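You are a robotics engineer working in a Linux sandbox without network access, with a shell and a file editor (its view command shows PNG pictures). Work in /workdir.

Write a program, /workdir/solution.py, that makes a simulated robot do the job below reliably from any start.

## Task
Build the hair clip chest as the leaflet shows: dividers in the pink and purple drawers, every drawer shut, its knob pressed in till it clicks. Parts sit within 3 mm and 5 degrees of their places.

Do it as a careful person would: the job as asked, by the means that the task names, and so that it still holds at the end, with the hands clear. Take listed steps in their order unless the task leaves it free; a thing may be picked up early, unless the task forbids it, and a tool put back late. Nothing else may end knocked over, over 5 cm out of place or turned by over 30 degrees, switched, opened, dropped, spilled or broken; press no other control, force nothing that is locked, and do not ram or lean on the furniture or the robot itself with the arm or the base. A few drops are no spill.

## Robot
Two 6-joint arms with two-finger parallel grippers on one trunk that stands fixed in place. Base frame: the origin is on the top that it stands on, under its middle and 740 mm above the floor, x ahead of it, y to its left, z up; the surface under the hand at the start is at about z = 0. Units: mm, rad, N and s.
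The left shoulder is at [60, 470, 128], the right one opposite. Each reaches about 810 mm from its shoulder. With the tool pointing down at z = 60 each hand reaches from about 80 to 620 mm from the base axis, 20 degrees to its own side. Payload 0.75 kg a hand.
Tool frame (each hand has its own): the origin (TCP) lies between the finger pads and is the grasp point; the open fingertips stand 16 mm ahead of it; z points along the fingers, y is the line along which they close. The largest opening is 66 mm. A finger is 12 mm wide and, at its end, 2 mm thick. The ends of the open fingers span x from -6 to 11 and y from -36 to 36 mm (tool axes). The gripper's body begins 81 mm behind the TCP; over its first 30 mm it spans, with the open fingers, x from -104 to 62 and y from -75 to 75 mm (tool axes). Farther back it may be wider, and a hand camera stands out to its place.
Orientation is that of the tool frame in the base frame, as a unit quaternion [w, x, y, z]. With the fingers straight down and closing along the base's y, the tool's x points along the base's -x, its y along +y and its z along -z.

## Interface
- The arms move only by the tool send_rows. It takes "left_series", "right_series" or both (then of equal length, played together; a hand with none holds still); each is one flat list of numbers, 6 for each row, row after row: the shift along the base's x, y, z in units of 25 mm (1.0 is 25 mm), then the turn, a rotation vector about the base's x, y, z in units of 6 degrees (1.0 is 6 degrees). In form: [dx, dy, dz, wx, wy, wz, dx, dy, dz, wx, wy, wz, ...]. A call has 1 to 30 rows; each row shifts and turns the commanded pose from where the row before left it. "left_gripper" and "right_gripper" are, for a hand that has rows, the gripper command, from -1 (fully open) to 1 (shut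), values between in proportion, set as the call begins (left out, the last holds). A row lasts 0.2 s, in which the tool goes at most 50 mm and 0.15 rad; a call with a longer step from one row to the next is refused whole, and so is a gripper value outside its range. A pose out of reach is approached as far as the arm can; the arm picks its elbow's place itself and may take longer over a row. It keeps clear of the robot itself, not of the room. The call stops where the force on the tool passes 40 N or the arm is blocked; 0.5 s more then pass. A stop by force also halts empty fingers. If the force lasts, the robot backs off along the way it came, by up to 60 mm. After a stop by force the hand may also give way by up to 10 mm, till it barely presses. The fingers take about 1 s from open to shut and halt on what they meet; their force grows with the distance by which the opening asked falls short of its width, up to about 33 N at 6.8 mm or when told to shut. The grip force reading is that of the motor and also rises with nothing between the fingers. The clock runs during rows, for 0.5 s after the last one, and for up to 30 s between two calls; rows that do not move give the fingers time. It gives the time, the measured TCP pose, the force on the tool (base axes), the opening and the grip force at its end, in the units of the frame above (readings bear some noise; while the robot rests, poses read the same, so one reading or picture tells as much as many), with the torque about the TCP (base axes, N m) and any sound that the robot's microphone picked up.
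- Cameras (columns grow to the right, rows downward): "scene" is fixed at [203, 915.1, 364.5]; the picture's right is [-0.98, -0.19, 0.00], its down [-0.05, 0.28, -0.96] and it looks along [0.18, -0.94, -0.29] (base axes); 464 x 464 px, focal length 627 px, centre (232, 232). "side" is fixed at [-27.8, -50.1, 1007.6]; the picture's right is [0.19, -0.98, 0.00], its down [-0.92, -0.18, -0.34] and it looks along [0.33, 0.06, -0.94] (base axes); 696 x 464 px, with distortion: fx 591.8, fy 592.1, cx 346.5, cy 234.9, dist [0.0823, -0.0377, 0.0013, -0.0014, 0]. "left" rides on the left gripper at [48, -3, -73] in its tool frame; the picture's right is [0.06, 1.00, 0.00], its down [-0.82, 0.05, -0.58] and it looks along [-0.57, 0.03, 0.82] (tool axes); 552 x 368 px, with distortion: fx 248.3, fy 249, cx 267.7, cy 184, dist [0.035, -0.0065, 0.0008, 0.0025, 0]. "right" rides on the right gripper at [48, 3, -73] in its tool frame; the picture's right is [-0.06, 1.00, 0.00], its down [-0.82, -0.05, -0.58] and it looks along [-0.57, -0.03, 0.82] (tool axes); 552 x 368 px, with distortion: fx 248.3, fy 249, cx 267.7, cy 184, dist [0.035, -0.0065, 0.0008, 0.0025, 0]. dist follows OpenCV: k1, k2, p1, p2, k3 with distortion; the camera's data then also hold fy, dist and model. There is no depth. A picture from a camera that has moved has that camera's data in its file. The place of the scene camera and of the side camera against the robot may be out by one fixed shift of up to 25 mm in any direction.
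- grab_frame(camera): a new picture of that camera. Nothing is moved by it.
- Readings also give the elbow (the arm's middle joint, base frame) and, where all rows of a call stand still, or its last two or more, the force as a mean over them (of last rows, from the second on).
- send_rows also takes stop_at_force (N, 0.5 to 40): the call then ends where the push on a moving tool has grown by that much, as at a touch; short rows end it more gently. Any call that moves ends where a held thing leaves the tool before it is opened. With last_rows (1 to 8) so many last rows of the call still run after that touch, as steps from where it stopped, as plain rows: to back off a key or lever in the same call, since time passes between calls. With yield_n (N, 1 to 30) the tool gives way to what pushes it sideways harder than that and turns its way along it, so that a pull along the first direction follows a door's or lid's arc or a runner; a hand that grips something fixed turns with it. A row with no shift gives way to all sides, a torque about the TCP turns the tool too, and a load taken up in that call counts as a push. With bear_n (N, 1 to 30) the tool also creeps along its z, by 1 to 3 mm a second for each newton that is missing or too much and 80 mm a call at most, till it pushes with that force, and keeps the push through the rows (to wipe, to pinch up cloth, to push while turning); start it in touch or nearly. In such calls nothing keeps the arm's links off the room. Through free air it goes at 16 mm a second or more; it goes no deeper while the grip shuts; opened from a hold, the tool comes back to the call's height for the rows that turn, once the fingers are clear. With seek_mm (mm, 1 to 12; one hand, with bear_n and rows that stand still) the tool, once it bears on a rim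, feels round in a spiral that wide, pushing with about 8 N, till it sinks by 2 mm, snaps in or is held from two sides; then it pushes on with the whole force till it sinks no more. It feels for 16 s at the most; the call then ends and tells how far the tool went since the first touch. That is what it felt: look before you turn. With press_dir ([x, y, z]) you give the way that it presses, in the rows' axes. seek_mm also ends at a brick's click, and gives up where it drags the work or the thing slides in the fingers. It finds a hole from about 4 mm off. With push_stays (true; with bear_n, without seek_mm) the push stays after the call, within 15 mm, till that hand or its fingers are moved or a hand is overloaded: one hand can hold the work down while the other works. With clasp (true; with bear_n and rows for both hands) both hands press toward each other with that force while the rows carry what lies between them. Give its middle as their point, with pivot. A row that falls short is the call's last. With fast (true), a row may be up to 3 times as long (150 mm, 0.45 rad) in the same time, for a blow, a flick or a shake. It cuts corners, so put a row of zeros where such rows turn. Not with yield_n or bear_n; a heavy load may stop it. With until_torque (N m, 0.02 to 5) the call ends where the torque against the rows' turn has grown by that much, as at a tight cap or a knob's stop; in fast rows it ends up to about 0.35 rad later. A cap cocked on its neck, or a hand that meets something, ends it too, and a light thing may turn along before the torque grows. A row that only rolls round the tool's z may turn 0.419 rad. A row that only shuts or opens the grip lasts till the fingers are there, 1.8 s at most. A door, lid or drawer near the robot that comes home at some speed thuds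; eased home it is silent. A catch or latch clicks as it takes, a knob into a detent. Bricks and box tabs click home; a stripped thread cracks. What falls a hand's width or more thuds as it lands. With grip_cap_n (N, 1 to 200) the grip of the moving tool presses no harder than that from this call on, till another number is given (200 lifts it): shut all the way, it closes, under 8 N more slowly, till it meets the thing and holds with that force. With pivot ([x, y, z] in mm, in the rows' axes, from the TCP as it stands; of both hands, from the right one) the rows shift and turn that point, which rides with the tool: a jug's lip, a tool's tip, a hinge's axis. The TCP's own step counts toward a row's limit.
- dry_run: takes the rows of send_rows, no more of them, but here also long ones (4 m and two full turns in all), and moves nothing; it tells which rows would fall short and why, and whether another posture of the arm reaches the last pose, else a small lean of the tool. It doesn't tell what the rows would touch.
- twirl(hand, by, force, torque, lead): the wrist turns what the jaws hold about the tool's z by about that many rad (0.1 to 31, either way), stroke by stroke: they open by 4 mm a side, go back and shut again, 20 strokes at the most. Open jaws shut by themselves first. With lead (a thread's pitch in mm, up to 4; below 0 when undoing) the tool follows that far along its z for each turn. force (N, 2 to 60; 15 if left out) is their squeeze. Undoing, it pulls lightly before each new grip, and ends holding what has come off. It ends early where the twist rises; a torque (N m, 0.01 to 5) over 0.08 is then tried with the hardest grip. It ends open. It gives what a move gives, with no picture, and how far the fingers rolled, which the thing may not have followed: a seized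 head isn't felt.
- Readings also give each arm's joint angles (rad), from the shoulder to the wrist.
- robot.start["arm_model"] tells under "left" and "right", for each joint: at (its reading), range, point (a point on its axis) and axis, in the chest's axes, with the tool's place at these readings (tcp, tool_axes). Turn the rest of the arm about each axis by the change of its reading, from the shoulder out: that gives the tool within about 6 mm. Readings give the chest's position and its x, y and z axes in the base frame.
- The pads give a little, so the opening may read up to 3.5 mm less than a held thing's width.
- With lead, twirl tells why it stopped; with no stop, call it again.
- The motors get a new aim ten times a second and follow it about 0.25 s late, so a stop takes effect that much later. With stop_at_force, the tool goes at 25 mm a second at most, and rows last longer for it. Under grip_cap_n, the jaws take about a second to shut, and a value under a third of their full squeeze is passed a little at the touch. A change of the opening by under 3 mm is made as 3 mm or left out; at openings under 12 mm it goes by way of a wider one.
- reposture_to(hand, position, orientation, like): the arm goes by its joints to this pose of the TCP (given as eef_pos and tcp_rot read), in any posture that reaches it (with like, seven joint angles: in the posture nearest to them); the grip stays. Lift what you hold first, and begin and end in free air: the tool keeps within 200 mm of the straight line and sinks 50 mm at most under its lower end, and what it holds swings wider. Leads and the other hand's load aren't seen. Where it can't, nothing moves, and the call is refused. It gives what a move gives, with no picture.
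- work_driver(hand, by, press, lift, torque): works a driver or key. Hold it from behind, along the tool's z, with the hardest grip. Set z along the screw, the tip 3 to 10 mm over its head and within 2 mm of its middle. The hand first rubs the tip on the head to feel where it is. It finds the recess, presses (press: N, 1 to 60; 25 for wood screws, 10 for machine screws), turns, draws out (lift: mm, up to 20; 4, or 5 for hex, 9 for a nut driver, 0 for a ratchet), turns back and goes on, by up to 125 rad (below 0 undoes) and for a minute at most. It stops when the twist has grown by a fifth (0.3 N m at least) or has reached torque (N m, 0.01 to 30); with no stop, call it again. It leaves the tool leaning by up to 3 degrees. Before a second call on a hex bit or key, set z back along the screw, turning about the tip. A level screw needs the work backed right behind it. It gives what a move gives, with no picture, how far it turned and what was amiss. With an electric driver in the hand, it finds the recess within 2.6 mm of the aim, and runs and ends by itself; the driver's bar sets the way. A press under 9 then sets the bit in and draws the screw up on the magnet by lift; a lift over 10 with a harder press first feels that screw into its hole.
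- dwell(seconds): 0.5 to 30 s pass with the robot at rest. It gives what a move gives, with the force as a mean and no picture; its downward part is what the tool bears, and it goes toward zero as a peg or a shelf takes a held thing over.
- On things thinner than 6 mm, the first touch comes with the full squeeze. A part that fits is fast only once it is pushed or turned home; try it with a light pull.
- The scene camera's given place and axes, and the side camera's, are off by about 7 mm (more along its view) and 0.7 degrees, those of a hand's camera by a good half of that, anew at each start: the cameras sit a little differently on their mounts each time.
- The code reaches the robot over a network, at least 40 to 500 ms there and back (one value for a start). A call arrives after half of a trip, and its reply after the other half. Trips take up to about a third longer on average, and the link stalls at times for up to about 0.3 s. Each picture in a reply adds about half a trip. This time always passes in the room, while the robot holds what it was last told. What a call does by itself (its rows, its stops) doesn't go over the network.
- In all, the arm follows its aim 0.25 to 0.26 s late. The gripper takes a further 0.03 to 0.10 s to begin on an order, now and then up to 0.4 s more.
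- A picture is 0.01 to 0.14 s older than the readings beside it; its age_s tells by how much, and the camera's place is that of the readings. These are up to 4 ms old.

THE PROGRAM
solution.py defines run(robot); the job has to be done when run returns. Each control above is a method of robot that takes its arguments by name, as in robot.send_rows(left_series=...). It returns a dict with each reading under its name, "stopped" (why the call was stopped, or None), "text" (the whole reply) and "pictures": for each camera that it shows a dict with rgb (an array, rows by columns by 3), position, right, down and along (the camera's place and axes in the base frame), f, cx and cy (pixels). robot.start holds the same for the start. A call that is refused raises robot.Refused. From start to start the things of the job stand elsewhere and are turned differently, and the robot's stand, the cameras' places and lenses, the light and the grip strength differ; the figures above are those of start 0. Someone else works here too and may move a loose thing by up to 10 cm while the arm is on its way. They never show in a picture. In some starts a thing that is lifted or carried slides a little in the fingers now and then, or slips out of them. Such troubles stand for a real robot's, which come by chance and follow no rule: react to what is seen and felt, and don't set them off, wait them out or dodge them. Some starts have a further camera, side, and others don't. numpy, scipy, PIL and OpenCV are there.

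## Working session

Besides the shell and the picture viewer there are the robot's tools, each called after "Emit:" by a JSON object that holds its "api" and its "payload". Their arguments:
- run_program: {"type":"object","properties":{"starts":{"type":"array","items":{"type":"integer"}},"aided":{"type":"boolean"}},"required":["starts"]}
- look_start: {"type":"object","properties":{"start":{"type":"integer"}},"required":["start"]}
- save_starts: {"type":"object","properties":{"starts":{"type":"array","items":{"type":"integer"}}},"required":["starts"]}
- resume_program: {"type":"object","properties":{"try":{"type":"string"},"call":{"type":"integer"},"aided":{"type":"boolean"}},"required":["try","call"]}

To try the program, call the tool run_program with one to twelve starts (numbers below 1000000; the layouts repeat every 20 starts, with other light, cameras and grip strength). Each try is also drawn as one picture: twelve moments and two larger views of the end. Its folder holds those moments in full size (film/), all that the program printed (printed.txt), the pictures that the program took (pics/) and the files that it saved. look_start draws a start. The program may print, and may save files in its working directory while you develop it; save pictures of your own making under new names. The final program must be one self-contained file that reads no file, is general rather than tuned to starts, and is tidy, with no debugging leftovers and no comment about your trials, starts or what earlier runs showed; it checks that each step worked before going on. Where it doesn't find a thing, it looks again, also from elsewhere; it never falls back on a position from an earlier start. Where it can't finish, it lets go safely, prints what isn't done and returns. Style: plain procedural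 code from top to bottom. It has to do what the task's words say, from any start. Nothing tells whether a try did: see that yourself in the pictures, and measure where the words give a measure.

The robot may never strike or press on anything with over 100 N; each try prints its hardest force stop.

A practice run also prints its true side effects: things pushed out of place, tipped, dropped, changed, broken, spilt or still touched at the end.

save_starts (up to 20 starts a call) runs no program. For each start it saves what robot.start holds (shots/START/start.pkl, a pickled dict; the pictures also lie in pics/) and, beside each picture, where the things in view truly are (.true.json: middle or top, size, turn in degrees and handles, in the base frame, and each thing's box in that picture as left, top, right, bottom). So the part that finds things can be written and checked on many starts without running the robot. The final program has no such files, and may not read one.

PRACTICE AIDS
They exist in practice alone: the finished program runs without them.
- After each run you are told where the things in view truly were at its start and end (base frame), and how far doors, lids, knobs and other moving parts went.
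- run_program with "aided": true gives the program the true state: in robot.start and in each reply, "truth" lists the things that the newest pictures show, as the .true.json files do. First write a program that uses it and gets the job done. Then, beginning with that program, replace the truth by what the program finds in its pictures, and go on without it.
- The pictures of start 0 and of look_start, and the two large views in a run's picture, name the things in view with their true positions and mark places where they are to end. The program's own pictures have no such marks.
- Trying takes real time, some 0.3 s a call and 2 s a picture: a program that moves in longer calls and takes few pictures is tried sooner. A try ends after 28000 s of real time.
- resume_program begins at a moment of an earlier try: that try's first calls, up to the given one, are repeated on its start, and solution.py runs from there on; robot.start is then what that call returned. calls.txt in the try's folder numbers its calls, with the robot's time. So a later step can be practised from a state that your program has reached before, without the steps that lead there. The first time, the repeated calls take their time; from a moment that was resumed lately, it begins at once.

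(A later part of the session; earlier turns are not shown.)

```bash
cd /workdir && wc -l src/*.py && cat src/g_steps.py
```

```text
    87 src/a_geo.py
   296 src/b_arm.py
   105 src/c_model.py
   295 src/d_vis.py
   401 src/e_filter.py
   537 src/f_hands.py
   480 src/g_steps.py
  2201 total


# ---------------------------------------------------------------- the steps of the leaflet

def chest_spot():
    """Where both arms reach the chest, clear of the trays on either side, and the middle of the lane between those."""
    y = where("base")[1, 3]
    spans = [np.array(bounds(parts[name]["kind"], where(name)))[:, 1] for name in known() if name != "base"]
    # The second nearest part on each side counts, so that one false sighting does no harm.
    right = sorted([y - 200] * 2 + [high for _, high in spans if high < y])[-2]
    left = sorted([y + 200] * 2 + [low for low, _ in spans if low > y])[1]
    y = min(max(0, right + 115), left - 133)
    return shift(346 + 0.22 * min(y, 0), y) @ spin(Z, -90 + 0.28 * min(y, 0)), (left + right) / 2


def base_route(hand, G, share):
    """The base's poses on the way to its spot. It makes a share of its turn in the lane, the way that the wrist can."""
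    start, (spot, lane) = where("base"), chest_spot()
    ends = [solve(hand, T @ G) for T in (start, spot)]
    turn = 0.0
    if share == 1 and ends[0] is not None and ends[1] is not None:
        turn = np.degrees(ends[0][5] - ends[1][5]) * jacobian(hand, ends[0])[1][5, 5]
    turn = share * (turn + wrap(heading(spot) - heading(start) - turn))
    stops = [(lane, f) for f in (0, 1 / 3, 2 / 3, 1)] + [(spot[1, 3], 1)]
    route = [shift(spot[0, 3], y, start[2, 3] + 6) @ spin(Z, heading(start) + turn * f) for y, f in stops]
    return [start, shift(z=6) @ start] + route


def plan_base():
    """The hand, the grasp and the share of the turn that take the base toward its spot with least strain."""
    plans = []
    for G, cost in GRIPS["base"][0]:
        for hand in arms if not cramped(where("base") @ G, "base") else ():
            for share in (1, 0.5, 0):
                route = base_route(hand, G, share)
                poses = [T @ G for T in route] + [route[0] @ G @ shift(z=-65), shift(z=70) @ route[-1] @ G]
                plans.append((cost + 3 * (1 - share) + strain(hand, *poses) / 3, hand, G, share))
    best = min(plans, key=lambda plan: plan[0], default=[np.inf])
    if best[0] == np.inf:
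        raise Trouble("the base is out of reach")
    return best[1:]


def slide_base(robot, hand, G, share):
    """Takes the base by its middle wall and leads it just over the table."""
    pick(robot, hand, "base", G, *GRIPS["base"][1:])
    route = base_route(hand, inverse(parts["base"]["pose"]), share)
    table = route[0][2, 3]
    try:
        press(robot, hand, *[holding("base", T) for T in route], pace=12)
        beyond = pose(np.clip(route[-1][:3, 3] - where("base")[:3, 3], -15, 15) * (X + Y)) @ route[-1]
        press(robot, hand, holding("base", route[-1]), holding("base", beyond), pace=5)
        press(robot, hand, holding("base", beyond), shift(z=table - where("base")[2, 3]) @ tool(hand), pace=5)
        log('  base', offset("base", route[-1]), share, hand)
    finally:
        put("base", shift(*where("base")[:2, 3], table) @ spin(Z, heading(where("base"))),
            sigmas(np.array([3, 3, 1]), np.array([0.3, 0.3, 2])))
        set_grip(robot, hand, 40)
        move(robot, hand, shift(z=70) @ tool(hand))
    find(robot, hand, "base")


def place_base(robot):
    """Brings the base to where both arms reach it, with its front toward the robot."""
    find(robot, "left", "base")
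    view = look_down(robot, "right", where("base")[:3, 3], 230)
    if view:
        sight(view, "base")
    for _ in range(3):
        spot = chest_spot()[0]
        slide_base(robot, *plan_base())
        log('  base end', offset("base", spot), where("base")[:3, 3], heading(where("base")))
        if norm(offset("base", spot)) < 14 and abs(wrap(heading(where("base")) - heading(spot))) < 8:
            break
    else:
        raise Trouble("the base does not follow")
    parts["base"]["built"] = True
    # The plinth tells the base from a tier, but its edges are too soft for fine work.
    edges = shape("base")["edges"]
    shape("base")["edges"] = edges[edges[:, 2] > PLINTH + 0.1]


def seat_on(storey):
    """The pose of the tier or top that sits on the storey, in the storey's axes."""
    return shift(z=STOREY + PLINTH * (storey == "base"))


def drawer_place(storey, side):
    """A shut drawer's pose in the axes of its storey."""
    return shift(31.5 * side, -2.0, 3.5 + PLINTH * (storey == "base"))


def put_drawer(robot, colour, storey, side):
    """Slides a drawer in as far as the fingers let it go."""
    hand, rear = "right", (0, 47, 10)

    def at(out, up=0.0):
        return where(storey) @ drawer_place(storey, side) @ shift(0, -out, up)

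    name = fetch(robot, hand, colour, at(110), at(30))
    travel(robot, hand, holding(name, at(125, 20)))
    must_see(robot, hand, name, storey)
    arms[hand]["way_out"] = [holding(name, at(105, 3))]
    move(robot, hand, holding(name, at(105, 3)), holding(name, at(99, 2.5)), pace=8)
    work_in(robot, hand, name, lambda: at(95, 2.5), Y, [storey, name], point=rear)
    # The chest slides easily, so only a picture tells that the drawer has gone in rather than pushed it along.
    press(robot, hand, holding(name, at(90, 2.5)), holding(name, at(83, 2)), pace=5)
    unseen = sight_all(robot, hand, storey, name)
    log('  entered', offset(name, at(95), rear), unseen)
    if unseen or offset(name, at(95), rear)[1] < 5:
        raise Trouble(name + " has not gone in")
    press(robot, hand, *[holding(name, at(out, up)) for out, up in ((83, 2), (30, 2), (28, -0.5))], pace=5)
    log('  slid', offset(name, at(28), rear), turn_of(inverse(at(0)) @ where(name)) * 57.3)
    out = -offset(name, at(0))[1]
    if out > 38:
        raise Trouble(name + " sticks")
    set_grip(robot, hand, 66)
    attach(name, storey, drawer_place(storey, side) @ shift(y=-out), sigmas(np.array([0.4, 2, 0.3]), 0.4))
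    arms[hand]["way_out"] = []
    return name


def shut_drawer(robot, name, storey, side):
    """Pushes the drawer home with the fingertips."""
    hand = "right"
    tip = shift(0, -47, 17) @ spin(Z, 90) @ spin(Y, -25) @ DOWN @ shift(2.3, 0, -15.5)

    def at(out, up=0.0):
        return where(storey) @ drawer_place(storey, side) @ shift(0, -out, up)

    sight_all(robot, hand, storey, name)
    out = -offset(name, at(0))[1]
    move(robot, hand, shift(z=30) @ tool(hand), at(out + 12, 32) @ tip, at(out + 8) @ tip, pace=10)
    set_grip(robot, hand, 24)
    press(robot, hand, at(out + 8) @ tip, at(min(out, 8)) @ tip, at(-2.5) @ tip, at(-2.5) @ tip, pace=4)
    log('  home', step_to(at(0) @ tip, tool(hand)))
    attach(name, storey, drawer_place(storey, side), sigmas(np.array([0.4, 1.5, 0.3]), 0.3))
    above = [(tip @ spin(Y, 25 - lean), lean / 100) for lean in (0, 12, 25)]
    move(robot, hand, at(15) @ tip, at(15, 60) @ easiest(hand, above, at(15, 30))[0], pace=12)
    set_grip(robot, hand, 66)
    must_see(robot, hand, storey, name)
    log('  end', offset(name, at(0)), turn_of(inverse(at(0)) @ where(name)) * 57.3)
    if offset(name, at(0))[1] < -2:
        raise Trouble(name + " is not shut")


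def put_divider(robot, drawer, storey):
    """Leads a divider between the drawer's ribs and lets it slide down."""
    hand = "left"

    def at(z, forward=0):
        return where(drawer) @ shift(0, DIVIDER_PLACE[1, 3] - forward, z)

    name = fetch(robot, hand, "divider", at(12))
    travel(robot, hand, holding(name, at(52, 36)))
    must_see(robot, hand, storey, drawer, name)
    arms[hand]["way_out"] = [holding(name, at(48))]
    move(robot, hand, holding(name, at(48)), holding(name, at(38)), pace=6)
    work_in(robot, hand, name, lambda: at(DRAWER_HEIGHT), -Z, [storey, drawer, name], push=4.5)
    work_in(robot, hand, name, lambda: at(RIB_HEIGHT), -Z, [storey, drawer, name], depth=3)
    # The fingertips stay above the storey's walls, as they would wedge between those when they open.
    for _ in range(4):
        rise = (where(storey) @ seat_on(storey))[2, 3] + 2.5 - carry(tool(hand), FINGER_LINES.reshape(-1, 3))[:, 2].min()
        log('  rise', rise)
        if abs(rise) < 2:
            break
        press(robot, hand, tool(hand), shift(z=rise) @ tool(hand))
    sight_all(robot, hand, storey, drawer, name)
    log('  in', offset(name, at(0)))
    if abs(offset(name, at(0))[1]) > 4 or offset(name, at(RIB_HEIGHT))[2] > -2:
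        raise Trouble(name + " has missed its slot")
    set_grip(robot, hand, 53)
    attach(name, drawer, DIVIDER_PLACE, sigmas(np.array([0.7, 0.7, 3]), 1))
    arms[hand]["way_out"] = []
    return name


def divider_rise(robot, name, drawer, storey):
    """How high the divider stands over the drawer's floor, as seen from above; infinite if it does not show."""
    set_grip(robot, "left", 62)
    view = look(robot, "left")
    if not (sight(view, storey) and sight(view, drawer)):
        raise Trouble(drawer + " is not where it was")
    attach(name, drawer, DIVIDER_PLACE, sigmas(np.array([0.2, 0.2, 4]), 0.7))
    seen = sight(view, name, (0,))
    log('  end', seen, offset(name, where(drawer) @ DIVIDER_PLACE), turn_of(inverse(where(drawer)) @ where(name)) * 57.3)
    return offset(name, where(drawer) @ DIVIDER_PLACE)[2] if seen else np.inf


def seat_divider(robot, name, drawer, storey):
    """Checks that the divider stands on the drawer's floor, and presses it down if not."""
    hand = "left"
    above = shift(z=where(drawer)[2, 3] + 71 - tool(hand)[2, 3]) @ tool(hand)
    move(robot, hand, above, pace=8)
    if divider_rise(robot, name, drawer, storey) > 2:
        tip = above.copy()
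        tip[:3, 3] = carry(where(drawer) @ DIVIDER_PLACE, (0, 0, 28)) - tip[:3, :3] @ (3, 0, 15.5)
        set_grip(robot, hand, 16)
        move(robot, hand, shift(z=20) @ tip, pace=8)
        press(robot, hand, shift(z=20) @ tip, shift(z=-5) @ tip, pace=3)
        touch = tool(hand)[2, 3] - tip[2, 3]
        log('  touch', touch)
        move(robot, hand, above, pace=8)
        if divider_rise(robot, name, drawer, storey) > 3 and touch > 5.5:
            raise Trouble(name + " does not stand in its slot")
    attach(name, drawer, DIVIDER_PLACE, sigmas(0.4, 0.7))


def watch_seam(robot, storey):
    """Brings the right hand's camera to where it sees the storey's front and side, and what comes down on it."""
    hand, seat = "right", where(storey) @ seat_on(storey)
    stands = [seat @ shift(z=5) @ spin(Z, 180 - bearing) @ spin(Y, -60) @ DOWN @ pose(-PAD) @ shift(18, 0, -170)
              for bearing in (55, 48, 62, 69, 76, 41)]
    stand = stands[int(np.argmin([strain(hand, T, T @ shift(z=-50)) + 0.03 * k for k, T in enumerate(stands)]))]
    set_grip(robot, hand, 66)
    travel(robot, hand, stand @ shift(z=-50))
    arms[hand]["way_out"] = [stand @ shift(z=-50)]
    move(robot, hand, stand)
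    must_see(robot, hand, storey)


def gap_under(name, storey):
    """How high the highest corner of a tier or the top stands over its seat."""
    return max(offset(name, where(storey) @ seat_on(storey), (x, y, 0))[2] for x in (-64, 64) for y in (-46, 46))


def put_on(robot, kind, storey):
    """Presses a tier or the top onto the pegs of the storey below, while the other hand's camera watches."""
    hand = "left"

    def at(z):
        return where(storey) @ seat_on(storey) @ shift(z=z)

    name = fetch(robot, hand, kind, at(0))
    watch_seam(robot, storey)
    travel(robot, hand, holding(name, at(30)))
    must_see(robot, hand, name)
    must_see(robot, "right", storey, name)
    arms[hand]["way_out"] = [holding(name, at(22))]
    move(robot, hand, holding(name, at(22)), holding(name, at(11)), pace=6)
    work_in(robot, hand, name, lambda: at(6), -Z, [storey, name], eye="right", push=3, depth=3, force=14)
    bear(robot, hand, arms[hand]["q"], -8 * Z, -18 * Z)
    bear(robot, hand, arms[hand]["q"], -18 * Z, -2 * Z)
    sight_all(robot, "right", storey, name)
    log('  home', offset(name, at(0)), turn_of(inverse(at(0)) @ where(name)) * 57.3, gap_under(name, storey))
    if gap_under(name, storey) > 2.5:
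        raise Trouble(name + " does not go down")
    set_grip(robot, hand, 30)
    attach(name, storey, seat_on(storey), sigmas(0.3, 0.25))
    arms[hand]["way_out"] = []
    return name


def check_on(robot, name, storey):
    """Lifts the hand away and checks that the tier or the top stays on the storey."""
    move(robot, "left", shift(z=where(name)[2, 3] + 90 - tool("left")[2, 3]) @ tool("left"), pace=10)
    must_see(robot, "right", storey, name)
    log('  end', offset(name, where(storey) @ seat_on(storey)), gap_under(name, storey))
    if gap_under(name, storey) > 2.5:
        raise Trouble(name + " does not sit on " + storey)
    move(robot, "right", tool("right") @ shift(z=-50))
    arms["right"]["way_out"] = []


def hold_down(robot):
    """Sets the right hand's fingertips on the front of the top and leans on it, so that the chest stands firm."""
    hand = "right"
    if arms[hand]["leaning"] is not None:
        return

    def at(z):
        return where("top") @ shift(0, -24, 10 + z) @ spin(Z, 90) @ spin(X, 25) @ spin(Y, 15) @ DOWN @ shift(2.3, 0, -15.5)

    park(robot, "left")
    set_grip(robot, hand, 66)
    travel(robot, hand, at(45))
    must_see(robot, hand, "top")
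    set_grip(robot, hand, 0)
    move(robot, hand, at(6), pace=8)
    press(robot, hand, at(6), at(-3))
    push = -20 * Z - 3 * where("top")[:3, 1]
    bear(robot, hand, arms[hand]["q"], push / 6, push)
    arms[hand]["leaning"] = push
    log('  held', step_to(at(0), tool(hand)))


# Where the pin's tip is wiped to, about the hole as it is seen. Along x, the line of sight, that is least certain.
WIPES = ((0, 0), (-4, 0), (0, 0), (4, 0), (4, 2), (0, 2), (-4, 2), (-4, -2), (0, -2), (4, -2), (0, 0), (0, 0))


def hole(drawer, out):
    """The pose of a knob whose pin's tip is so far before the drawer's hole."""
    return where(drawer) @ shift(0, -47 - out, HOLE_HEIGHT) @ spin(X, 90) @ spin(Z, -70) @ shift(z=-0.7)


def ajar(drawer, storey):
    """How far the drawer stands out of its shut place."""
    return max(0.0, -offset(drawer, where(storey))[1] - 1.5)


def clicked():
    return any("snap" in sound or "click" in sound for sound in sounds)


def pin_depth(name, drawer):
    return -offset(name, hole(drawer, 0))[2]


def lead_pin(robot, name, drawer, storey):
    """Sets the pin on the hole and wipes it about till it sinks in. A drawer that is ajar shuts on the way."""
    hand = "left"
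    for _ in range(3):
        sight_all(robot, hand, storey, drawer, name)
        along, out = line_up(robot, hand, name, hole(drawer, 0), -Z, (0, 0)), ajar(drawer, storey)
        press(robot, hand, tool(hand), along(out + 1.5))
        loosen([drawer], sigmas(np.array([0, 0.5 + out / 4, 0]), 0))
        parts[drawer]["pose"] = where(drawer) @ shift(y=out)
        mouth, step = hole(drawer, 0), np.zeros(3)
        inward = -mouth[:3, 2]
        bear(robot, hand, arms[hand]["q"], 0 * inward, 5 * inward)
        for target in WIPES:
            log('  wipe', offset(name, mouth), target)
            if pin_depth(name, drawer) > 1.2 and not clicked():
                wipe(robot, hand, -unit(step), 8 * inward)
                log('  sunk', offset(name, mouth))
            if pin_depth(name, drawer) > 2.2 or clicked():
                return
            step = mouth[:3, :2] @ (target - offset(name, mouth)[:2])
            wipe(robot, hand, step, 5 * inward + 2 * unit(step))
        bear(robot, hand, arms[hand]["q"], 5 * inward, 0 * inward)
        press(robot, hand, tool(hand), along(out - 4.5), pace=3)
    raise Trouble(name + " does not find its hole")


def press_home(robot, inward, most):
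    """Presses ever harder along a line, with so many N at most, till the knob clicks."""
    hand, start, force = "left", tool("left"), 4
    q = arms[hand]["q"]
    while force < most and not clicked():
        gone = (tool(hand)[:3, 3] - start[:3, 3]) @ inward
        log('  push', force, gone)
        q = readings_for(hand, line(hand, true_joints(hand), [pose(inward * np.clip(gone + 1, 0, 3)) @ start], 50)[-1])
        bear(robot, hand, q, force * inward, (force + 4) * inward)
        force += 4
    log('  pushed', force, clicked())
    bear(robot, hand, q, force * inward, inward)


def beside(drawer, storey):
    """The shift that takes something before the drawer out to the chest's left."""
    return pose(where(storey)[:3, 0] * -(135 + offset(drawer, where(storey))[0]))


def insert_knob(robot, drawer, storey):
    """Brings a knob before the drawer from the side, presses it in and lets go."""
    hand = "left"
    name = fetch(robot, hand, "knob", hole(drawer, 0))
    hold_down(robot)
    before = holding(name, hole(drawer, 18))
    travel(robot, hand, beside(drawer, storey) @ before)
    arms[hand]["way_out"] = [before, beside(drawer, storey) @ before]
    move(robot, hand, before)
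    if drawer in sight_all(robot, hand, storey, drawer, name):
        raise Trouble(drawer + " is not where it was")
    move(robot, hand, holding(name, hole(drawer, 5)), pace=6)
    sounds.clear()
    lead_pin(robot, name, drawer, storey)
    press_home(robot, -hole(drawer, 0)[:3, 2], 20)
    if not clicked():
        unseen = sight_all(robot, hand, storey, drawer, name)
        log('  unclicked', pin_depth(name, drawer), unseen)
        if name in unseen or pin_depth(name, drawer) < 1.8:
            raise Trouble(name + " is not in its hole")
    attach(name, drawer, inverse(where(drawer)) @ hole(drawer, -4.9), sigmas(np.array([0.5, 0.5, 1.5]), 1))
    back = tool(hand) @ shift(z=-28)
    arms[hand]["way_out"] = [back, beside(drawer, storey) @ back]
    set_grip(robot, hand, 30)
    return name


def put_knob(robot, drawer, storey):
    """Fits the drawer's knob, and presses it with the fingertips if it has not clicked or the drawer has crept out."""
    hand = "left"
    name = next((name for name, part in parts.items() if part["kind"] == "knob" and part["carrier"] == drawer), None)
    if not held(hand):
        hold_down(robot)
    if name:
        back = where(name) @ parts[name]["grasp"] @ shift(z=-28)
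        set_grip(robot, hand, 30)
        travel(robot, hand, beside(drawer, storey) @ back)
        arms[hand]["way_out"] = [back, beside(drawer, storey) @ back]
    else:
        name = insert_knob(robot, drawer, storey)
    back, aside = arms[hand]["way_out"]
    move(robot, hand, back, pace=10)
    loosen([drawer, name], sigmas(np.array([0, 1.5, 0]), 0))
    if name in sight_all(robot, hand, storey, name) and not clicked():
        lose(name)
        raise Trouble(name + " has fallen out")
    out = ajar(drawer, storey)
    log('  end', offset(name, where(storey)), out)
    if out > 1.5 or not clicked():
        tip, inward = where(name) @ parts[name]["grasp"], -hole(drawer, 0)[:3, 2]
        tip[:3, 3] = carry(where(name), (0, 0, 20.2)) - tip[:3, :3] @ (6, 0, 15.5)
        near = pose(-5 * inward) @ tip
        set_grip(robot, hand, 0)
        move(robot, hand, near, pace=8)
        press(robot, hand, near, pose((out + 3) * inward) @ tip, pace=4)
        press_home(robot, inward, 28)
        press(robot, hand, tool(hand), near, back, pace=4)
    if not clicked():
        raise Trouble(name + " does not click")
    move(robot, hand, aside)
    arms[hand]["way_out"] = []


# ---------------------------------------------------------------- the job

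def attempt(robot, step, *arguments):
    """Carries a step out, trying again after trouble."""
    for tries_left in (4, 3, 2, 1, 0):
        try:
            return step(robot, *arguments)
        except (Trouble, robot.Refused) as trouble:
            print("Trouble:", trouble)
            log('TROUBLE', trouble)
            recover(robot, afresh=tries_left in (3, 1))
            if not tries_left:
                raise


def build(robot, to_do):
    """Goes through the leaflet, striking each finished stage off the list."""
    attempt(robot, survey, SURVEY_ROWS[:1])
    attempt(robot, place_base)
    storey, drawers = "base", []
    for colour in DRAWERS:
        pair = []
        for side in (-1, 1):
            pair.append(attempt(robot, put_drawer, colour, storey, side))
            attempt(robot, shut_drawer, pair[-1], storey, side)
        to_do.pop(0)
        if colour != "green":
            for drawer in pair:
                attempt(robot, seat_divider, attempt(robot, put_divider, drawer, storey), drawer, storey)
            to_do.pop(0)
        drawers += [(drawer, storey) for drawer in reversed(pair)]
        below, storey = storey, attempt(robot, put_on, "top" if colour == "pink" else "tier", storey)
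        attempt(robot, check_on, storey, below)
        to_do.pop(0)
    for drawer, storey in drawers:
        attempt(robot, put_knob, drawer, storey)
    to_do.pop(0)


def clear_hands(robot):
    for hand in arms:
        if held(hand):
            set_down(robot, hand)
    for hand in arms:
        park(robot, hand)


def run(robot):
    for state in (arms, parts, belief, strays, racks, maybe_tipped, shapes, sounds):
        state.clear()
    set_up_arms(robot.start)
    set_up_filter(robot.start)
    to_do = ["purple drawers", "their dividers", "first tier", "green drawers", "second tier", "pink drawers",
             "their dividers", "top", "knobs"]
    try:
        for hand in arms:
            take_command(robot, hand)
        build(robot, to_do)
    except (Trouble, robot.Refused):
        print("Not done:", ", ".join(to_do))
    try:
        attempt(robot, clear_hands)
    except (Trouble, robot.Refused):
        print("The hands could not be cleared.")
```

```bash
cd /workdir && cat src/f_hands.py
```

```text
# ---------------------------------------------------------------- moving among the parts

PARK = dict(left=shift(250, 300, 230) @ DOWN, right=shift(270, -300, 230) @ DOWN)
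BODY = np.array([(x, y, z) for x in np.linspace(-104, 62, 8) for y in np.linspace(-75, 75, 7) for z in (-81, -110)]
                + [(x, y, -62) for x in (30, 64) for y in (-21, 0, 21)]
                + [(x, y, z) for x in (-35, 35) for y in (-35, 35) for z in (-140, -170, -200)])


def other_hand(hand):
    return "left" if hand == "right" else "right"


def held(hand):
    return next((name for name, part in parts.items() if part["hand"] == hand), None)


def clashes(points, margin, but=None):
    """Whether any of the points comes within the margin of a known part."""
    for name in known():
        form, p = shape(parts[name]["kind"]), carry(inverse(where(name)), points)
        if name != but and ((p > form["low"] - margin) & (p < form["high"] + margin)).all(1).any():
            return True
    return False


def cramped(T, name):
    """Whether the gripper at T is behind the robot, or near the table, wall, pole, an arm's foot or another part."""
    points = carry(T, BODY)
    near_room = (points < (-20, WALL_Y + 10, 13)).any(1)
    near_pole = np.linalg.norm(points[:, :2], axis=1) < np.where(points[:, 2] < 120, 66, 25)
    near_foot = T[2, 3] < 100 and any(norm(T[:2, 3] - arm["places"][0][:2]) < 145 for arm in arms.values())
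    return near_room.any() or near_pole.any() or near_foot or clashes(points, np.array([12, 12, 4]), name)


def stop_leaning(robot, hand):
    """Takes the hand off the chest if it holds that down."""
    arm = arms[hand]
    if arm["leaning"] is not None:
        push, arm["leaning"] = arm["leaning"], None
        bear(robot, hand, arm["q"], push, 0 * push)
        move(robot, hand, shift(z=35) @ tool(hand), pace=10)


def travel(robot, hand, goal):
    """Rises till all is clear, crosses by the joints so that the wrist turns the way it can, and comes down to the goal."""
    stop_leaning(robot, hand)
    here, name = tool(hand), held(hand)
    points = np.vstack([BODY, *finger_points(FINGER_HULLS[0], arms[hand]["width"])]
                       + ([carry(parts[name]["pose"], shape(parts[name]["kind"])["edges"][::5, :3])] if name else []))
    for height in np.arange(min(here[2, 3], goal[2, 3]), 330, 15):
        up, over = (shift(z=max(0.0, height - T[2, 3])) @ T for T in (here, goal))
        rise, end = line(hand, true_joints(hand), [up], 15.0), solve(hand, over)
        if end is None:
            raise Trouble("a pose is out of reach")
        count = int(max(np.abs(end - rise[-1]).max() / 0.11, norm(over[:3, 3] - up[:3, 3]) / 28)) + 2
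        across = []
        for f in (1 - np.cos(np.linspace(0, np.pi, count + 1)[1:])) / 4 + np.linspace(0, 0.5, count + 1)[1:]:
            between = rise[-1] + (end - rise[-1]) * f
            T = chain(hand, between)[0]
            raised = solve(hand, shift(z=max(0.0, height - T[2, 3])) @ T, between)
            across.append(off_wall(hand, between if raised is None else raised))
        swept = np.vstack([carry(chain(hand, q)[0], points) for q in rise[-1:] + across])
        if swept[:, 2].min() > 45 and not clashes(swept, np.array([25, 25, 18])):
            break
    drive(robot, hand, [readings_for(hand, off_wall(hand, q)) for q in rise + across + line(hand, end, [goal], 15.0)])


def park(robot, hand):
    if norm(tool(hand)[:3, 3] - PARK[hand][:3, 3]) > 40:
        travel(robot, hand, PARK[hand])


def make_way(robot, hand, point):
    """Parks the other hand, unless that holds the chest down well away from the point."""
    other = other_hand(hand)
    if arms[other]["leaning"] is None or point[1] < tool(other)[1, 3] + 130:
        park(robot, other)


def grasps(point, turns, leans):
    """Tool poses in a part's axes with the pads at the point, each with a cost: the first lean is the best."""
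    return [(shift(*point) @ spin(Z, turn) @ spin(Y, -lean) @ DOWN @ pose(-PAD), abs(lean - leans[0]) / 100)
            for turn in turns for lean in leans]


def easiest(hand, options, *places):
    """The grasp that strains the arm least with the part at and just above these places, and its cost."""
    costs = [cost + strain(hand, *[shift(z=rise) @ T @ G for T in places for rise in (0, 45)]) for G, cost in options]
    return options[int(np.argmin(costs))][0], min(costs)


# ---------------------------------------------------------------- looking for parts

SURVEY_ROWS = (318, 200, 430, 155)


def look_down(robot, hand, point, distance, leans=(0, 15, 30, 45)):
    """A picture from above with the point clear of the fingers, or None if the arm can't get there."""
    options = [(G @ shift(0.325 * distance - 17, 0, -distance), cost + 0.3 * (turn != 0)) for turn in (0, 40, -40, 80, -80)
               for G, cost in grasps((0, 0, 0), (turn,), leans)]
    costs = [np.inf if cramped(pose(point) @ G, None) else cost + strain(hand, pose(point) @ G) for G, cost in options]
    if min(costs) == np.inf:
        return None
    make_way(robot, hand, point)
    travel(robot, hand, pose(point) @ options[int(np.argmin(costs))][0])
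    set_grip(robot, hand, 66)
    return look(robot, hand)


def forget_likes(view, kind):
    """Has the picture's loose parts of this kind's colour made out anew, as a missing part may have passed for one."""
    for name in known():
        part = parts[name]
        part["lost"] = COLOUR[part["kind"]] == COLOUR[kind] and not part["built"] and share_in_view(view, name) > 0.7


def survey(robot, rows, kind=None):
    """Looks the table over in rows, with each hand on its own side, till a part of the kind is found.

    The drawers' side comes first. They show how high things stand, which tells the wooden parts apart.
    """
    for hand in arms:
        park(robot, hand)
    for x in rows:
        for hand, lanes in (("right", (-370, -215, -60)), ("left", (370, 215, 60))):
            for y in lanes:
                view = look_down(robot, hand, (x, y, 0), 220, (-10, 5, 20, 35))
                if view and kind:
                    forget_likes(view, kind)
                if view:
                    take_stock(view)
                if kind and loose(kind):
                    return


def look_for(robot, hand, kind, point, distance):
    """Looks at a point, with the other hand if need be. Returns the parts of the kind that it makes out afresh."""
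    view = look_down(robot, hand, point, distance) or look_down(robot, other_hand(hand), point, distance)
    if not view:
        return []
    for name in loose(kind):
        parts[name]["lost"] = share_in_view(view, name) > 0.7 and not sight(view, name, (0,))
    others = loose(kind)
    discover(view, [kind])
    return [name for name in loose(kind) if name not in others]


def find(robot, hand, kind):
    """A loose part of the kind, freshly made out from close above. One that has strayed comes first."""
    for tries in range(6):
        seen = []
        if kind in strays:
            spot = strays.pop(kind)
            for ahead in (0, -90, 70):
                seen = seen or look_for(robot, hand, kind, spot + ahead * X, 240)
        if not loose(kind):
            survey(robot, SURVEY_ROWS, kind)
        if loose(kind):
            name = min(seen or loose(kind), key=lambda name: norm(where(name)[:2, 3] - (250, 0)))
            spot = np.mean(bounds(kind, where(name)), axis=0)
            lose(name)
            seen = look_for(robot, hand, kind, spot, max(130, 2.1 * norm(shape(kind)["high"][:2])) * (1 + 0.1 * tries))
            if seen:
                del strays[kind]
                return min(seen, key=lambda other: norm(where(other)[:3, 3] - spot))
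        elif tries:
            break
        suspect(kind)
    raise Trouble("no loose " + kind + " part is to be seen")


def sight_all(robot, hand, *names):
    """Takes a picture and measures the parts in it. Returns those that did not show."""
    view = look(robot, hand)
    return [name for name in names if not sight(view, name)]


def must_see(robot, hand, *names):
    """Measures the parts, if need be again from higher up. A loose one that does not show counts as lost."""
    unseen = sight_all(robot, hand, *names)
    if unseen:
        move(robot, hand, shift(z=15) @ tool(hand), pace=8)
        unseen = sight_all(robot, hand, *unseen)
    for name in unseen:
        if not parts[name]["built"] and not parts[name]["hand"]:
            lose(name)
            suspect(parts[name]["kind"])
        raise Trouble(name + " is not where it was")


# ---------------------------------------------------------------- taking and placing

# Per kind: grasps, the width between the pads, and the opening on the way in.
GRIPS = dict(base=(grasps((0, 0, PLINTH + STOREY - 16), (90, -90), (0, 15, -15, 25, -25, 35, -35)), 6, 34),
             tier=(grasps((0, 0, STOREY - 14), (90,), (0, 10, 20, 30, 40)), 6, 30),
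             top=(grasps((0, 0, 30), (180,), (-20, -30, -40)), 12, 30),
             divider=(grasps((0, 0, 25), (90,), (0, 10, 20, 30, 40)), 49, 62),
             knob=(grasps((0, 0, 16), (0,), (45, 52)), 15, 25),
             **dict.fromkeys(DRAWERS, (grasps((0, -34, 18), (90,), (0, 10, -10, 20)), 56, 66)))
# Grasps for shifting a knob that lies too awkwardly for those, and one that stands on its head.
SPARE_KNOB_GRASPS = [(shift(-1, 0, 14) @ spin(X, askew) @ G, cost + abs(askew) / 50) for askew in (0, 35, -35)
                     for turn, way in ((0, 1), (180, -1))
                     for G, cost in grasps((0, 0, 0), (turn,), way * np.array((90, 70, 110, 52, 126, 130)))]
SPARE_KNOB_GRASPS += grasps((-3, 0, 14), (0, 10, -10), (143, 141)) + grasps((-1, 0, 14), (180,), (-143,))
# How a lying knob may be tipped about the rim of its head, and still fall back when it is let go.
PIN_UP = shift(7.5, 0, 19) @ spin(Y, 18) @ shift(-7.5, 0, -19)
SIDE_STEPS = ((0, 0), (0, 0), (1, 0), (-1, 0), (0, 1), (0, -1), (1, 1), (-1, -1), (1, -1), (-1, 1),
              (2, 0), (-2, 0), (0, 2), (0, -2))


def grip_holds(hand):
    return -3.8 < arms[hand]["width"] - arms[hand]["gripped"] < 1.5


def choose_grasp(hands, name, options, *places):
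    """The hand and the grasp that take a part to the places most easily, if need be by another of its like sides."""
    kind, choices = parts[name]["kind"], [(np.inf, None, None, shift())]
    slant = 0.25 if kind == "knob" else 0.35
    for side in LIKE_SIDES.get(kind, [shift()]):
        T = where(name) @ side
        roomy = [(G, cost) for G, cost in options if abs((T @ G)[2, 1]) < slant and not cramped(T @ G, name)]
        turned = kind == "top" and abs(wrap(heading(T) - heading(places[0]))) > 90
        for hand in hands:
            reached = [(G, cost) for G, cost in roomy if solve(hand, T @ G @ shift(z=-65)) is not None]
            if reached:
                G, cost = easiest(hand, reached, T, *places)
                choices.append((cost + turned, hand, G, side))
    _, hand, G, side = min(choices, key=lambda choice: choice[0])
    respin(name, side)
    return hand, G


def take_hold(hand, name, G):
    """Enters a part as held: the pads centre it and square it, and leave the rest as it stood."""
    if parts[name]["racked"]:
        racks.setdefault(parts[name]["kind"], where(name)[:3, 3])
    parts[name].update(origin=where(name), grasp=G, racked=False)
    G = nudge(G, step_to(G, inverse(where(name)) @ tool(hand)) * (1, 0, 1, 0, 1, 0))
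    A = adjoint(G @ pose(PAD))
    put(name, inverse(G), A @ sigmas(np.array([1.0, 0.5, 1.0]), np.array([2.0, 2.0, 1.5])) @ A.T, hand=hand)


def choose_rest(view, name):
    """Tells rests apart that look alike from above: a knob level or on its collar, a drawer facing this way or that."""
    T = where(name)
    if parts[name]["kind"] == "knob":
        middle, turns, margin = shift(z=14), [spin(unit(np.cross(Z, T[2, :3])), -25 if T[2, 2] > 0.2 else 25)], 1
    else:
        middle, turns, margin = shift(z=DRAWER_HEIGHT / 2), [spin(axis, 180) for axis in (X, Y, Z)], 6
    best, merit = shift(), merit_of(measure(view, name, play(name, 1))) + margin
    for side in [middle @ turn @ inverse(middle) for turn in turns]:
        respin(name, side)
        other = merit_of(measure(view, name, play(name, 1)))
        log('  rest', merit, other)
        respin(name, inverse(side))
        if other > merit:
            best, merit = side, other
    respin(name, best)


def rake(robot, hand, goal):
    """Where a finger has landed on a rack, draws the knob between the open fingers sideways till both can sink.

    Returns how far they stay short of the grasp.
    """
    middle = np.mean([part["origin"][:3, 3] for part in parts.values()
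                      if part["kind"] in ("divider", "knob") and "origin" in part], axis=0)
    away = 17 if (goal[:3, 3] - middle) @ goal[:3, 1] > 0 else -17
    lightly = shift(z=tool(hand)[2, 3] - goal[2, 3] - 1)
    for aside in (goal @ shift(y=away), goal @ shift(y=-away)):
        press(robot, hand, goal, lightly @ goal, lightly @ aside, aside)
        goal, miss = aside, settle(robot, hand, aside, 1.2, PAD)
        log('  raked', step_to(tool(hand), goal))
        if miss < 4:
            break
    return miss


def pick(robot, hand, name, G, width, opening):
    """Looks at the part twice on the way in, grips it, checks the grip and lifts it, unless it is the base."""
    make_way(robot, hand, where(name)[:3, 3])
    travel(robot, hand, where(name) @ G @ shift(z=-65))
    set_grip(robot, hand, 66)
    fallen = parts[name]["kind"] == "knob" and not parts[name]["racked"]
    if fallen and where(name)[2, 2] > -0.7:
        choose_rest(look(robot, hand), name)
    must_see(robot, hand, name)
    set_grip(robot, hand, opening)
    move(robot, hand, where(name) @ G @ shift(z=-26), pace=12)
    must_see(robot, hand, name)
    goal = where(name) @ G
    arms[hand].update(way_out=[goal @ shift(z=-40)], gripped=width)
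    move(robot, hand, goal @ shift(z=-20), goal, pace=7)
    miss = settle(robot, hand, goal, 0.9, PAD)
    log('  pick miss', name, step_to(tool(hand), goal) * [1, 1, 1, 57, 57, 57])
    if miss > 4 and fallen and goal[2, 2] < -0.9:
        miss = rake(robot, hand, goal)
    if miss > 4.5:
        move(robot, hand, arms[hand]["way_out"].pop(), pace=8)
        raise Blocked("something is in the way of " + name)
    set_grip(robot, hand, 0)
    if not grip_holds(hand):
        set_grip(robot, hand, opening)
        raise Trouble("the grip on " + name + " failed")
    take_hold(hand, name, G)
    arms[hand]["way_out"] = []
    # A fallen knob may lie under those in the chest, so it leaves the way that the fingers came.
    if fallen:
        move(robot, hand, shift(z=12) @ tool(hand), shift(z=12) @ tool(hand) @ shift(z=-55), pace=6)
    elif name != "base":
        move(robot, hand, shift(z=25) @ tool(hand), pace=6)


def spare_place():
    """A free place before the chest where a drawer can stand."""
    places = [where("base") @ shift(x, -150) for x in (0, -50, 50)]
    return min(places, key=lambda place: clashes(place[None, :3, 3], 25))


def within_reach(hand, name, T):
    """Whether the hand can work on the part at T, coming from above or along its fingers."""
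    return not cramped(T, name) and strain(hand, T, shift(z=45) @ T, T @ shift(z=-65)) < np.inf


def knob_places(name):
    """Free places before the chest for a lying knob, with costs, the best first.

    At no cost the left hand can take it from there for its drawer, even if it has rolled round a little.
    """
    places = []
    for x, y in ((-110, -175), (-180, -190), (-50, -180)):
        spot = where("base") @ shift(x, y, 7.5)
        if not clashes(spot[None, :3, 3], 25, name):
            ring = [spot @ spin(Z, turn) @ spin(Y, -90) @ spin(Z, 180) for turn in range(-30, 330, 15)]
            awkward = np.array([not any(within_reach("left", name, T @ G) for G, _ in GRIPS["knob"][0]) for T in ring])
            costs = 2 * awkward + np.roll(awkward, 1) + np.roll(awkward, -1)
            places += [(T @ tilt, cost) for tilt in (shift(), PIN_UP) for T, cost in zip(ring, costs)]
    return sorted(places, key=lambda place: place[1])


def knob_place(hand, name, G, places):
    """The first of the places, with its cost, where the hand can lay the knob down with the grasp."""
    return next(((T, cost) for T, cost in places if within_reach(hand, name, T @ G)), (parts[name].get("origin"), np.inf))


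def plan_knob_shift(name):
    """The hand and the grip that can take a knob as it rests, and lay it at the best of its free places."""
    places = knob_places(name)
    ways = [(knob_place(hand, name, G, places)[1], hand, G, cost) for hand in arms for G, cost in SPARE_KNOB_GRASPS]
    for most in (0, 4):
        for hand in arms:
            G = choose_grasp([hand], name, [way[2:] for way in ways if way[0] <= most and way[1] == hand])[1]
            if G is not None:
                return hand, (G, *GRIPS["knob"][1:])
    return None, None


def spare_drawer_grips():
    """Ways to take a drawer however it rests: by its front wall, across its width at either end, or across its height."""
    grips = [(G, 6, 26) for G, _ in grasps((0, -44, 27), (0, 180), (0, 20, -20))]
    for side in (1, -1):
        for way in (1, -1):
            leans = way * np.array((35, 45, 55, 0, 90, 125, 135, 145, 180))
            grips += [(G, 6, 26) for G, _ in grasps((8 * side, -44, 27), (90 - 90 * side * way,), leans[:3])]
            grips += [(G, 56, 66) for G, _ in grasps((0, -34 * side, 17), (90 * side * way,), leans)]
        grips += [(spin(Y, 90 * side) @ G, 34, 56) for G, _ in grasps((-17 * side, -42, 14), (90, -90), (0, 25, -25))]
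    return grips


def plan_regrasp(name):
    """The first of the few easy moves that bring a drawer upright to the spare place: its hand, grip and place."""
    spot = spare_place()
    rests = [shift()] + TIPPED_RESTS + [rest @ spin(Z, 180) for rest in TIPPED_RESTS[:2]]
    places = [spot @ spin(Z, turn) @ rest for rest in rests for turn in range(0, 360, 45)]
    ways = [(hand, grip) for hand in arms for grip in spare_drawer_grips()]
    costs = np.full((len(places) + 1, len(ways)), np.inf)
    for i, place in enumerate(places + [where(name)]):
        for k, (hand, (G, width, _)) in enumerate(ways):
            T = place @ G
            if T[2, 2] < -0.5 and abs(T[2, 1]) < 0.35 and not cramped(T, name):
                costs[i, k] = 1 + width / 100 + strain(hand, T, T @ shift(z=-65), shift(z=45) @ T)
    moves = costs[:, None] + costs[None, :-1]
    to_go = np.where(np.arange(len(places)) == 0, 0, np.inf)
    for _ in range(3):
        to_go = np.minimum(to_go, (moves[:-1].min(2) + to_go).min(1))
    totals = moves[-1] + to_go[:, None]
    i, k = np.unravel_index(totals.argmin(), totals.shape)
    log('  plan', totals.min(), i, k)
    return (*ways[k], places[i]) if totals[i, k] < np.inf else (None, None, None)


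def look_from_beside(robot, name):
    """Makes sure which way a tipped drawer faces."""
    T = where(name)
    middle, facing = carry(T, (0, 0, DRAWER_HEIGHT / 2)), T[:3, 1 if T[2, 2] < -0.7 else 2]
    aside = np.copysign(80, -facing[0] * facing[1]) * Y
    for point in (middle + aside, middle - aside):
        view = look_down(robot, "left" if middle[1] > 100 else "right", point, 200)
        if view and share_in_view(view, name) > 0.7:
            note(view, name, 0, measure(view, name))
            choose_rest(view, name)
            return


def shift_aside(robot, name):
    """Takes a drawer or a knob any way that it can be reached, and puts it down in the open."""
    hand, place = None, where(name)
    if parts[name]["kind"] in DRAWERS:
        if where(name)[2, 2] < 0.7:
            look_from_beside(robot, name)
        hand, grip, place = plan_regrasp(name)
    elif parts[name]["kind"] == "knob":
        hand, grip = plan_knob_shift(name)
    if hand is None:
        raise Trouble(name + " is out of reach")
    log('  aside', name, hand, where(name)[:3].ravel(), place[:3].ravel(), grip[1])
    pick(robot, hand, name, *grip)
    parts[name]["origin"] = place
    set_down(robot, hand)


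def fetch(robot, hand, kind, *places):
    """Finds a part of the kind that is to go to the places and picks it up, unless the hand holds one as it should."""
    options, width, opening = GRIPS[kind]
    for other in arms:
        name = held(other)
        ready = name and other == hand and any((G == parts[name]["grasp"]).all() for G, _ in options)
        if name and (not ready or (kind == "knob" and sight_all(robot, hand, name))):
            set_down(robot, other)
    for _ in range(4):
        if held(hand):
            return held(hand)
        name = find(robot, hand, kind)
        G = choose_grasp([hand], name, options, *places)[1]
        try:
            if G is None:
                raise Blocked("there is no room for the hand at " + name)
            pick(robot, hand, name, G, width, opening)
        except Blocked:
            shift_aside(robot, name)
    if not held(hand):
        raise Trouble("no " + kind + " part can be taken")
    return held(hand)


def holding(name, place):
    """The tool pose that has the held part at the place."""
    return place @ inverse(parts[name]["pose"])


def offset(name, place, point=(0, 0, 0)):
    """How far a point of the part is from where the place has it, in the place's axes."""
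    return carry(inverse(place) @ where(name), point) - point


def line_up(robot, hand, name, mouth, way, side_step, point=(0, 0, 0)):
    """Brings the held part just before the mouth of its seat, or a step to the side of that.

    way is the direction that leads in, in the part's axes. Returns a function that gives the tool's pose with the
    part so many mm in.
    """
    aside = 0.7 * np.array(side_step) @ [axis for axis in (X, Y, Z) if abs(axis @ way) < 0.5]
    settle(robot, hand, holding(name, mouth @ pose(aside - 2.5 * way)), 0.45, carry(parts[name]["pose"], point))
    before, stand = tool(hand), offset(name, mouth, point)
    log('  before', stand, turn_of(inverse(mouth) @ where(name)) * 57.3, aside)
    miss = stand - aside + 2.5 * way
    if norm(miss - way * max(0.0, miss @ way)) > 4.5:
        raise Trouble(name + " can't be lined up")
    return lambda depth: pose(mouth[:3, :3] @ (aside + depth * way - stand)) @ before


def work_in(robot, hand, name, at, way, watch, eye=None, point=(0, 0, 0), push=5.5, depth=2.2, force=0):
    """Pushes the held part into its seat, at least by the depth; at() is its pose at the mouth.

    Before each push the camera of the hand named eye measures the parts to watch.
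    """
    for side_step in SIDE_STEPS:
        if name in sight_all(robot, eye or hand, *watch):
            raise Trouble(name + " is not where it was")
        along, load = line_up(robot, hand, name, at(), way, side_step, point), force * at()[:3, :3] @ way
        press(robot, hand, tool(hand), along(push))
        log('  pressed', offset(name, at(), point))
        if force:
            bear(robot, hand, arms[hand]["q"], 0 * load, load)
            log('  borne', offset(name, at(), point))
        if offset(name, at(), point) @ way > depth:
            return
        if force:
            bear(robot, hand, arms[hand]["q"], load, 0 * load)
        press(robot, hand, tool(hand), along(-4), pace=3)
    raise Trouble(name + " does not go in")


def set_down(robot, hand):
    """Puts the held part down: a knob in the open, any other at its origin."""
    name = held(hand)
    place, G = parts[name]["origin"], parts[name]["grasp"]
    if parts[name]["kind"] == "knob":
        place = knob_place(hand, name, G, knob_places(name))[0]
    goal = place @ G
    goal[2, 3] += max(0.0, place[2, 3] - (goal @ parts[name]["pose"])[2, 3])
    make_way(robot, hand, place[:3, 3])
    travel(robot, hand, shift(z=30) @ goal)
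    press(robot, hand, shift(z=30) @ goal, goal, pace=5)
    set_grip(robot, hand, min(66, arms[hand]["width"] + 18))
    put(name, place, sigmas(3, 3))
    lose(name)
    move(robot, hand, tool(hand) @ shift(z=-50), pace=10)


def back_out(robot, hand):
    """Notes a dropped part, leaves the work the way the hand came, and makes sure of the arm's command."""
    arm, name = arms[hand], held(hand)
    way_out, arm["way_out"] = arm["way_out"], []
    if name:
        take_readings(robot.dwell(seconds=1))
    if name and not grip_holds(hand):
        lose(name)
        suspect(parts[name]["kind"])
    if arm["leaning"] is None:
        move(robot, hand, *way_out or [shift(z=15) @ tool(hand)], pace=8)
        take_command(robot, hand)


def recover(robot, afresh):
    """After trouble: backs both hands out, trusts the filter less, and puts held parts down to begin afresh."""
    for hand in arms:
        distrust(hand, 0.003)
    for action in (back_out, set_down) if afresh else (back_out,):
        for hand in arms:
            try:
                if action is back_out or (held(hand) and parts[held(hand)]["kind"] != "divider"):
                    action(robot, hand)
            except (Trouble, robot.Refused) as trouble:
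                print("Trouble:", trouble)
```

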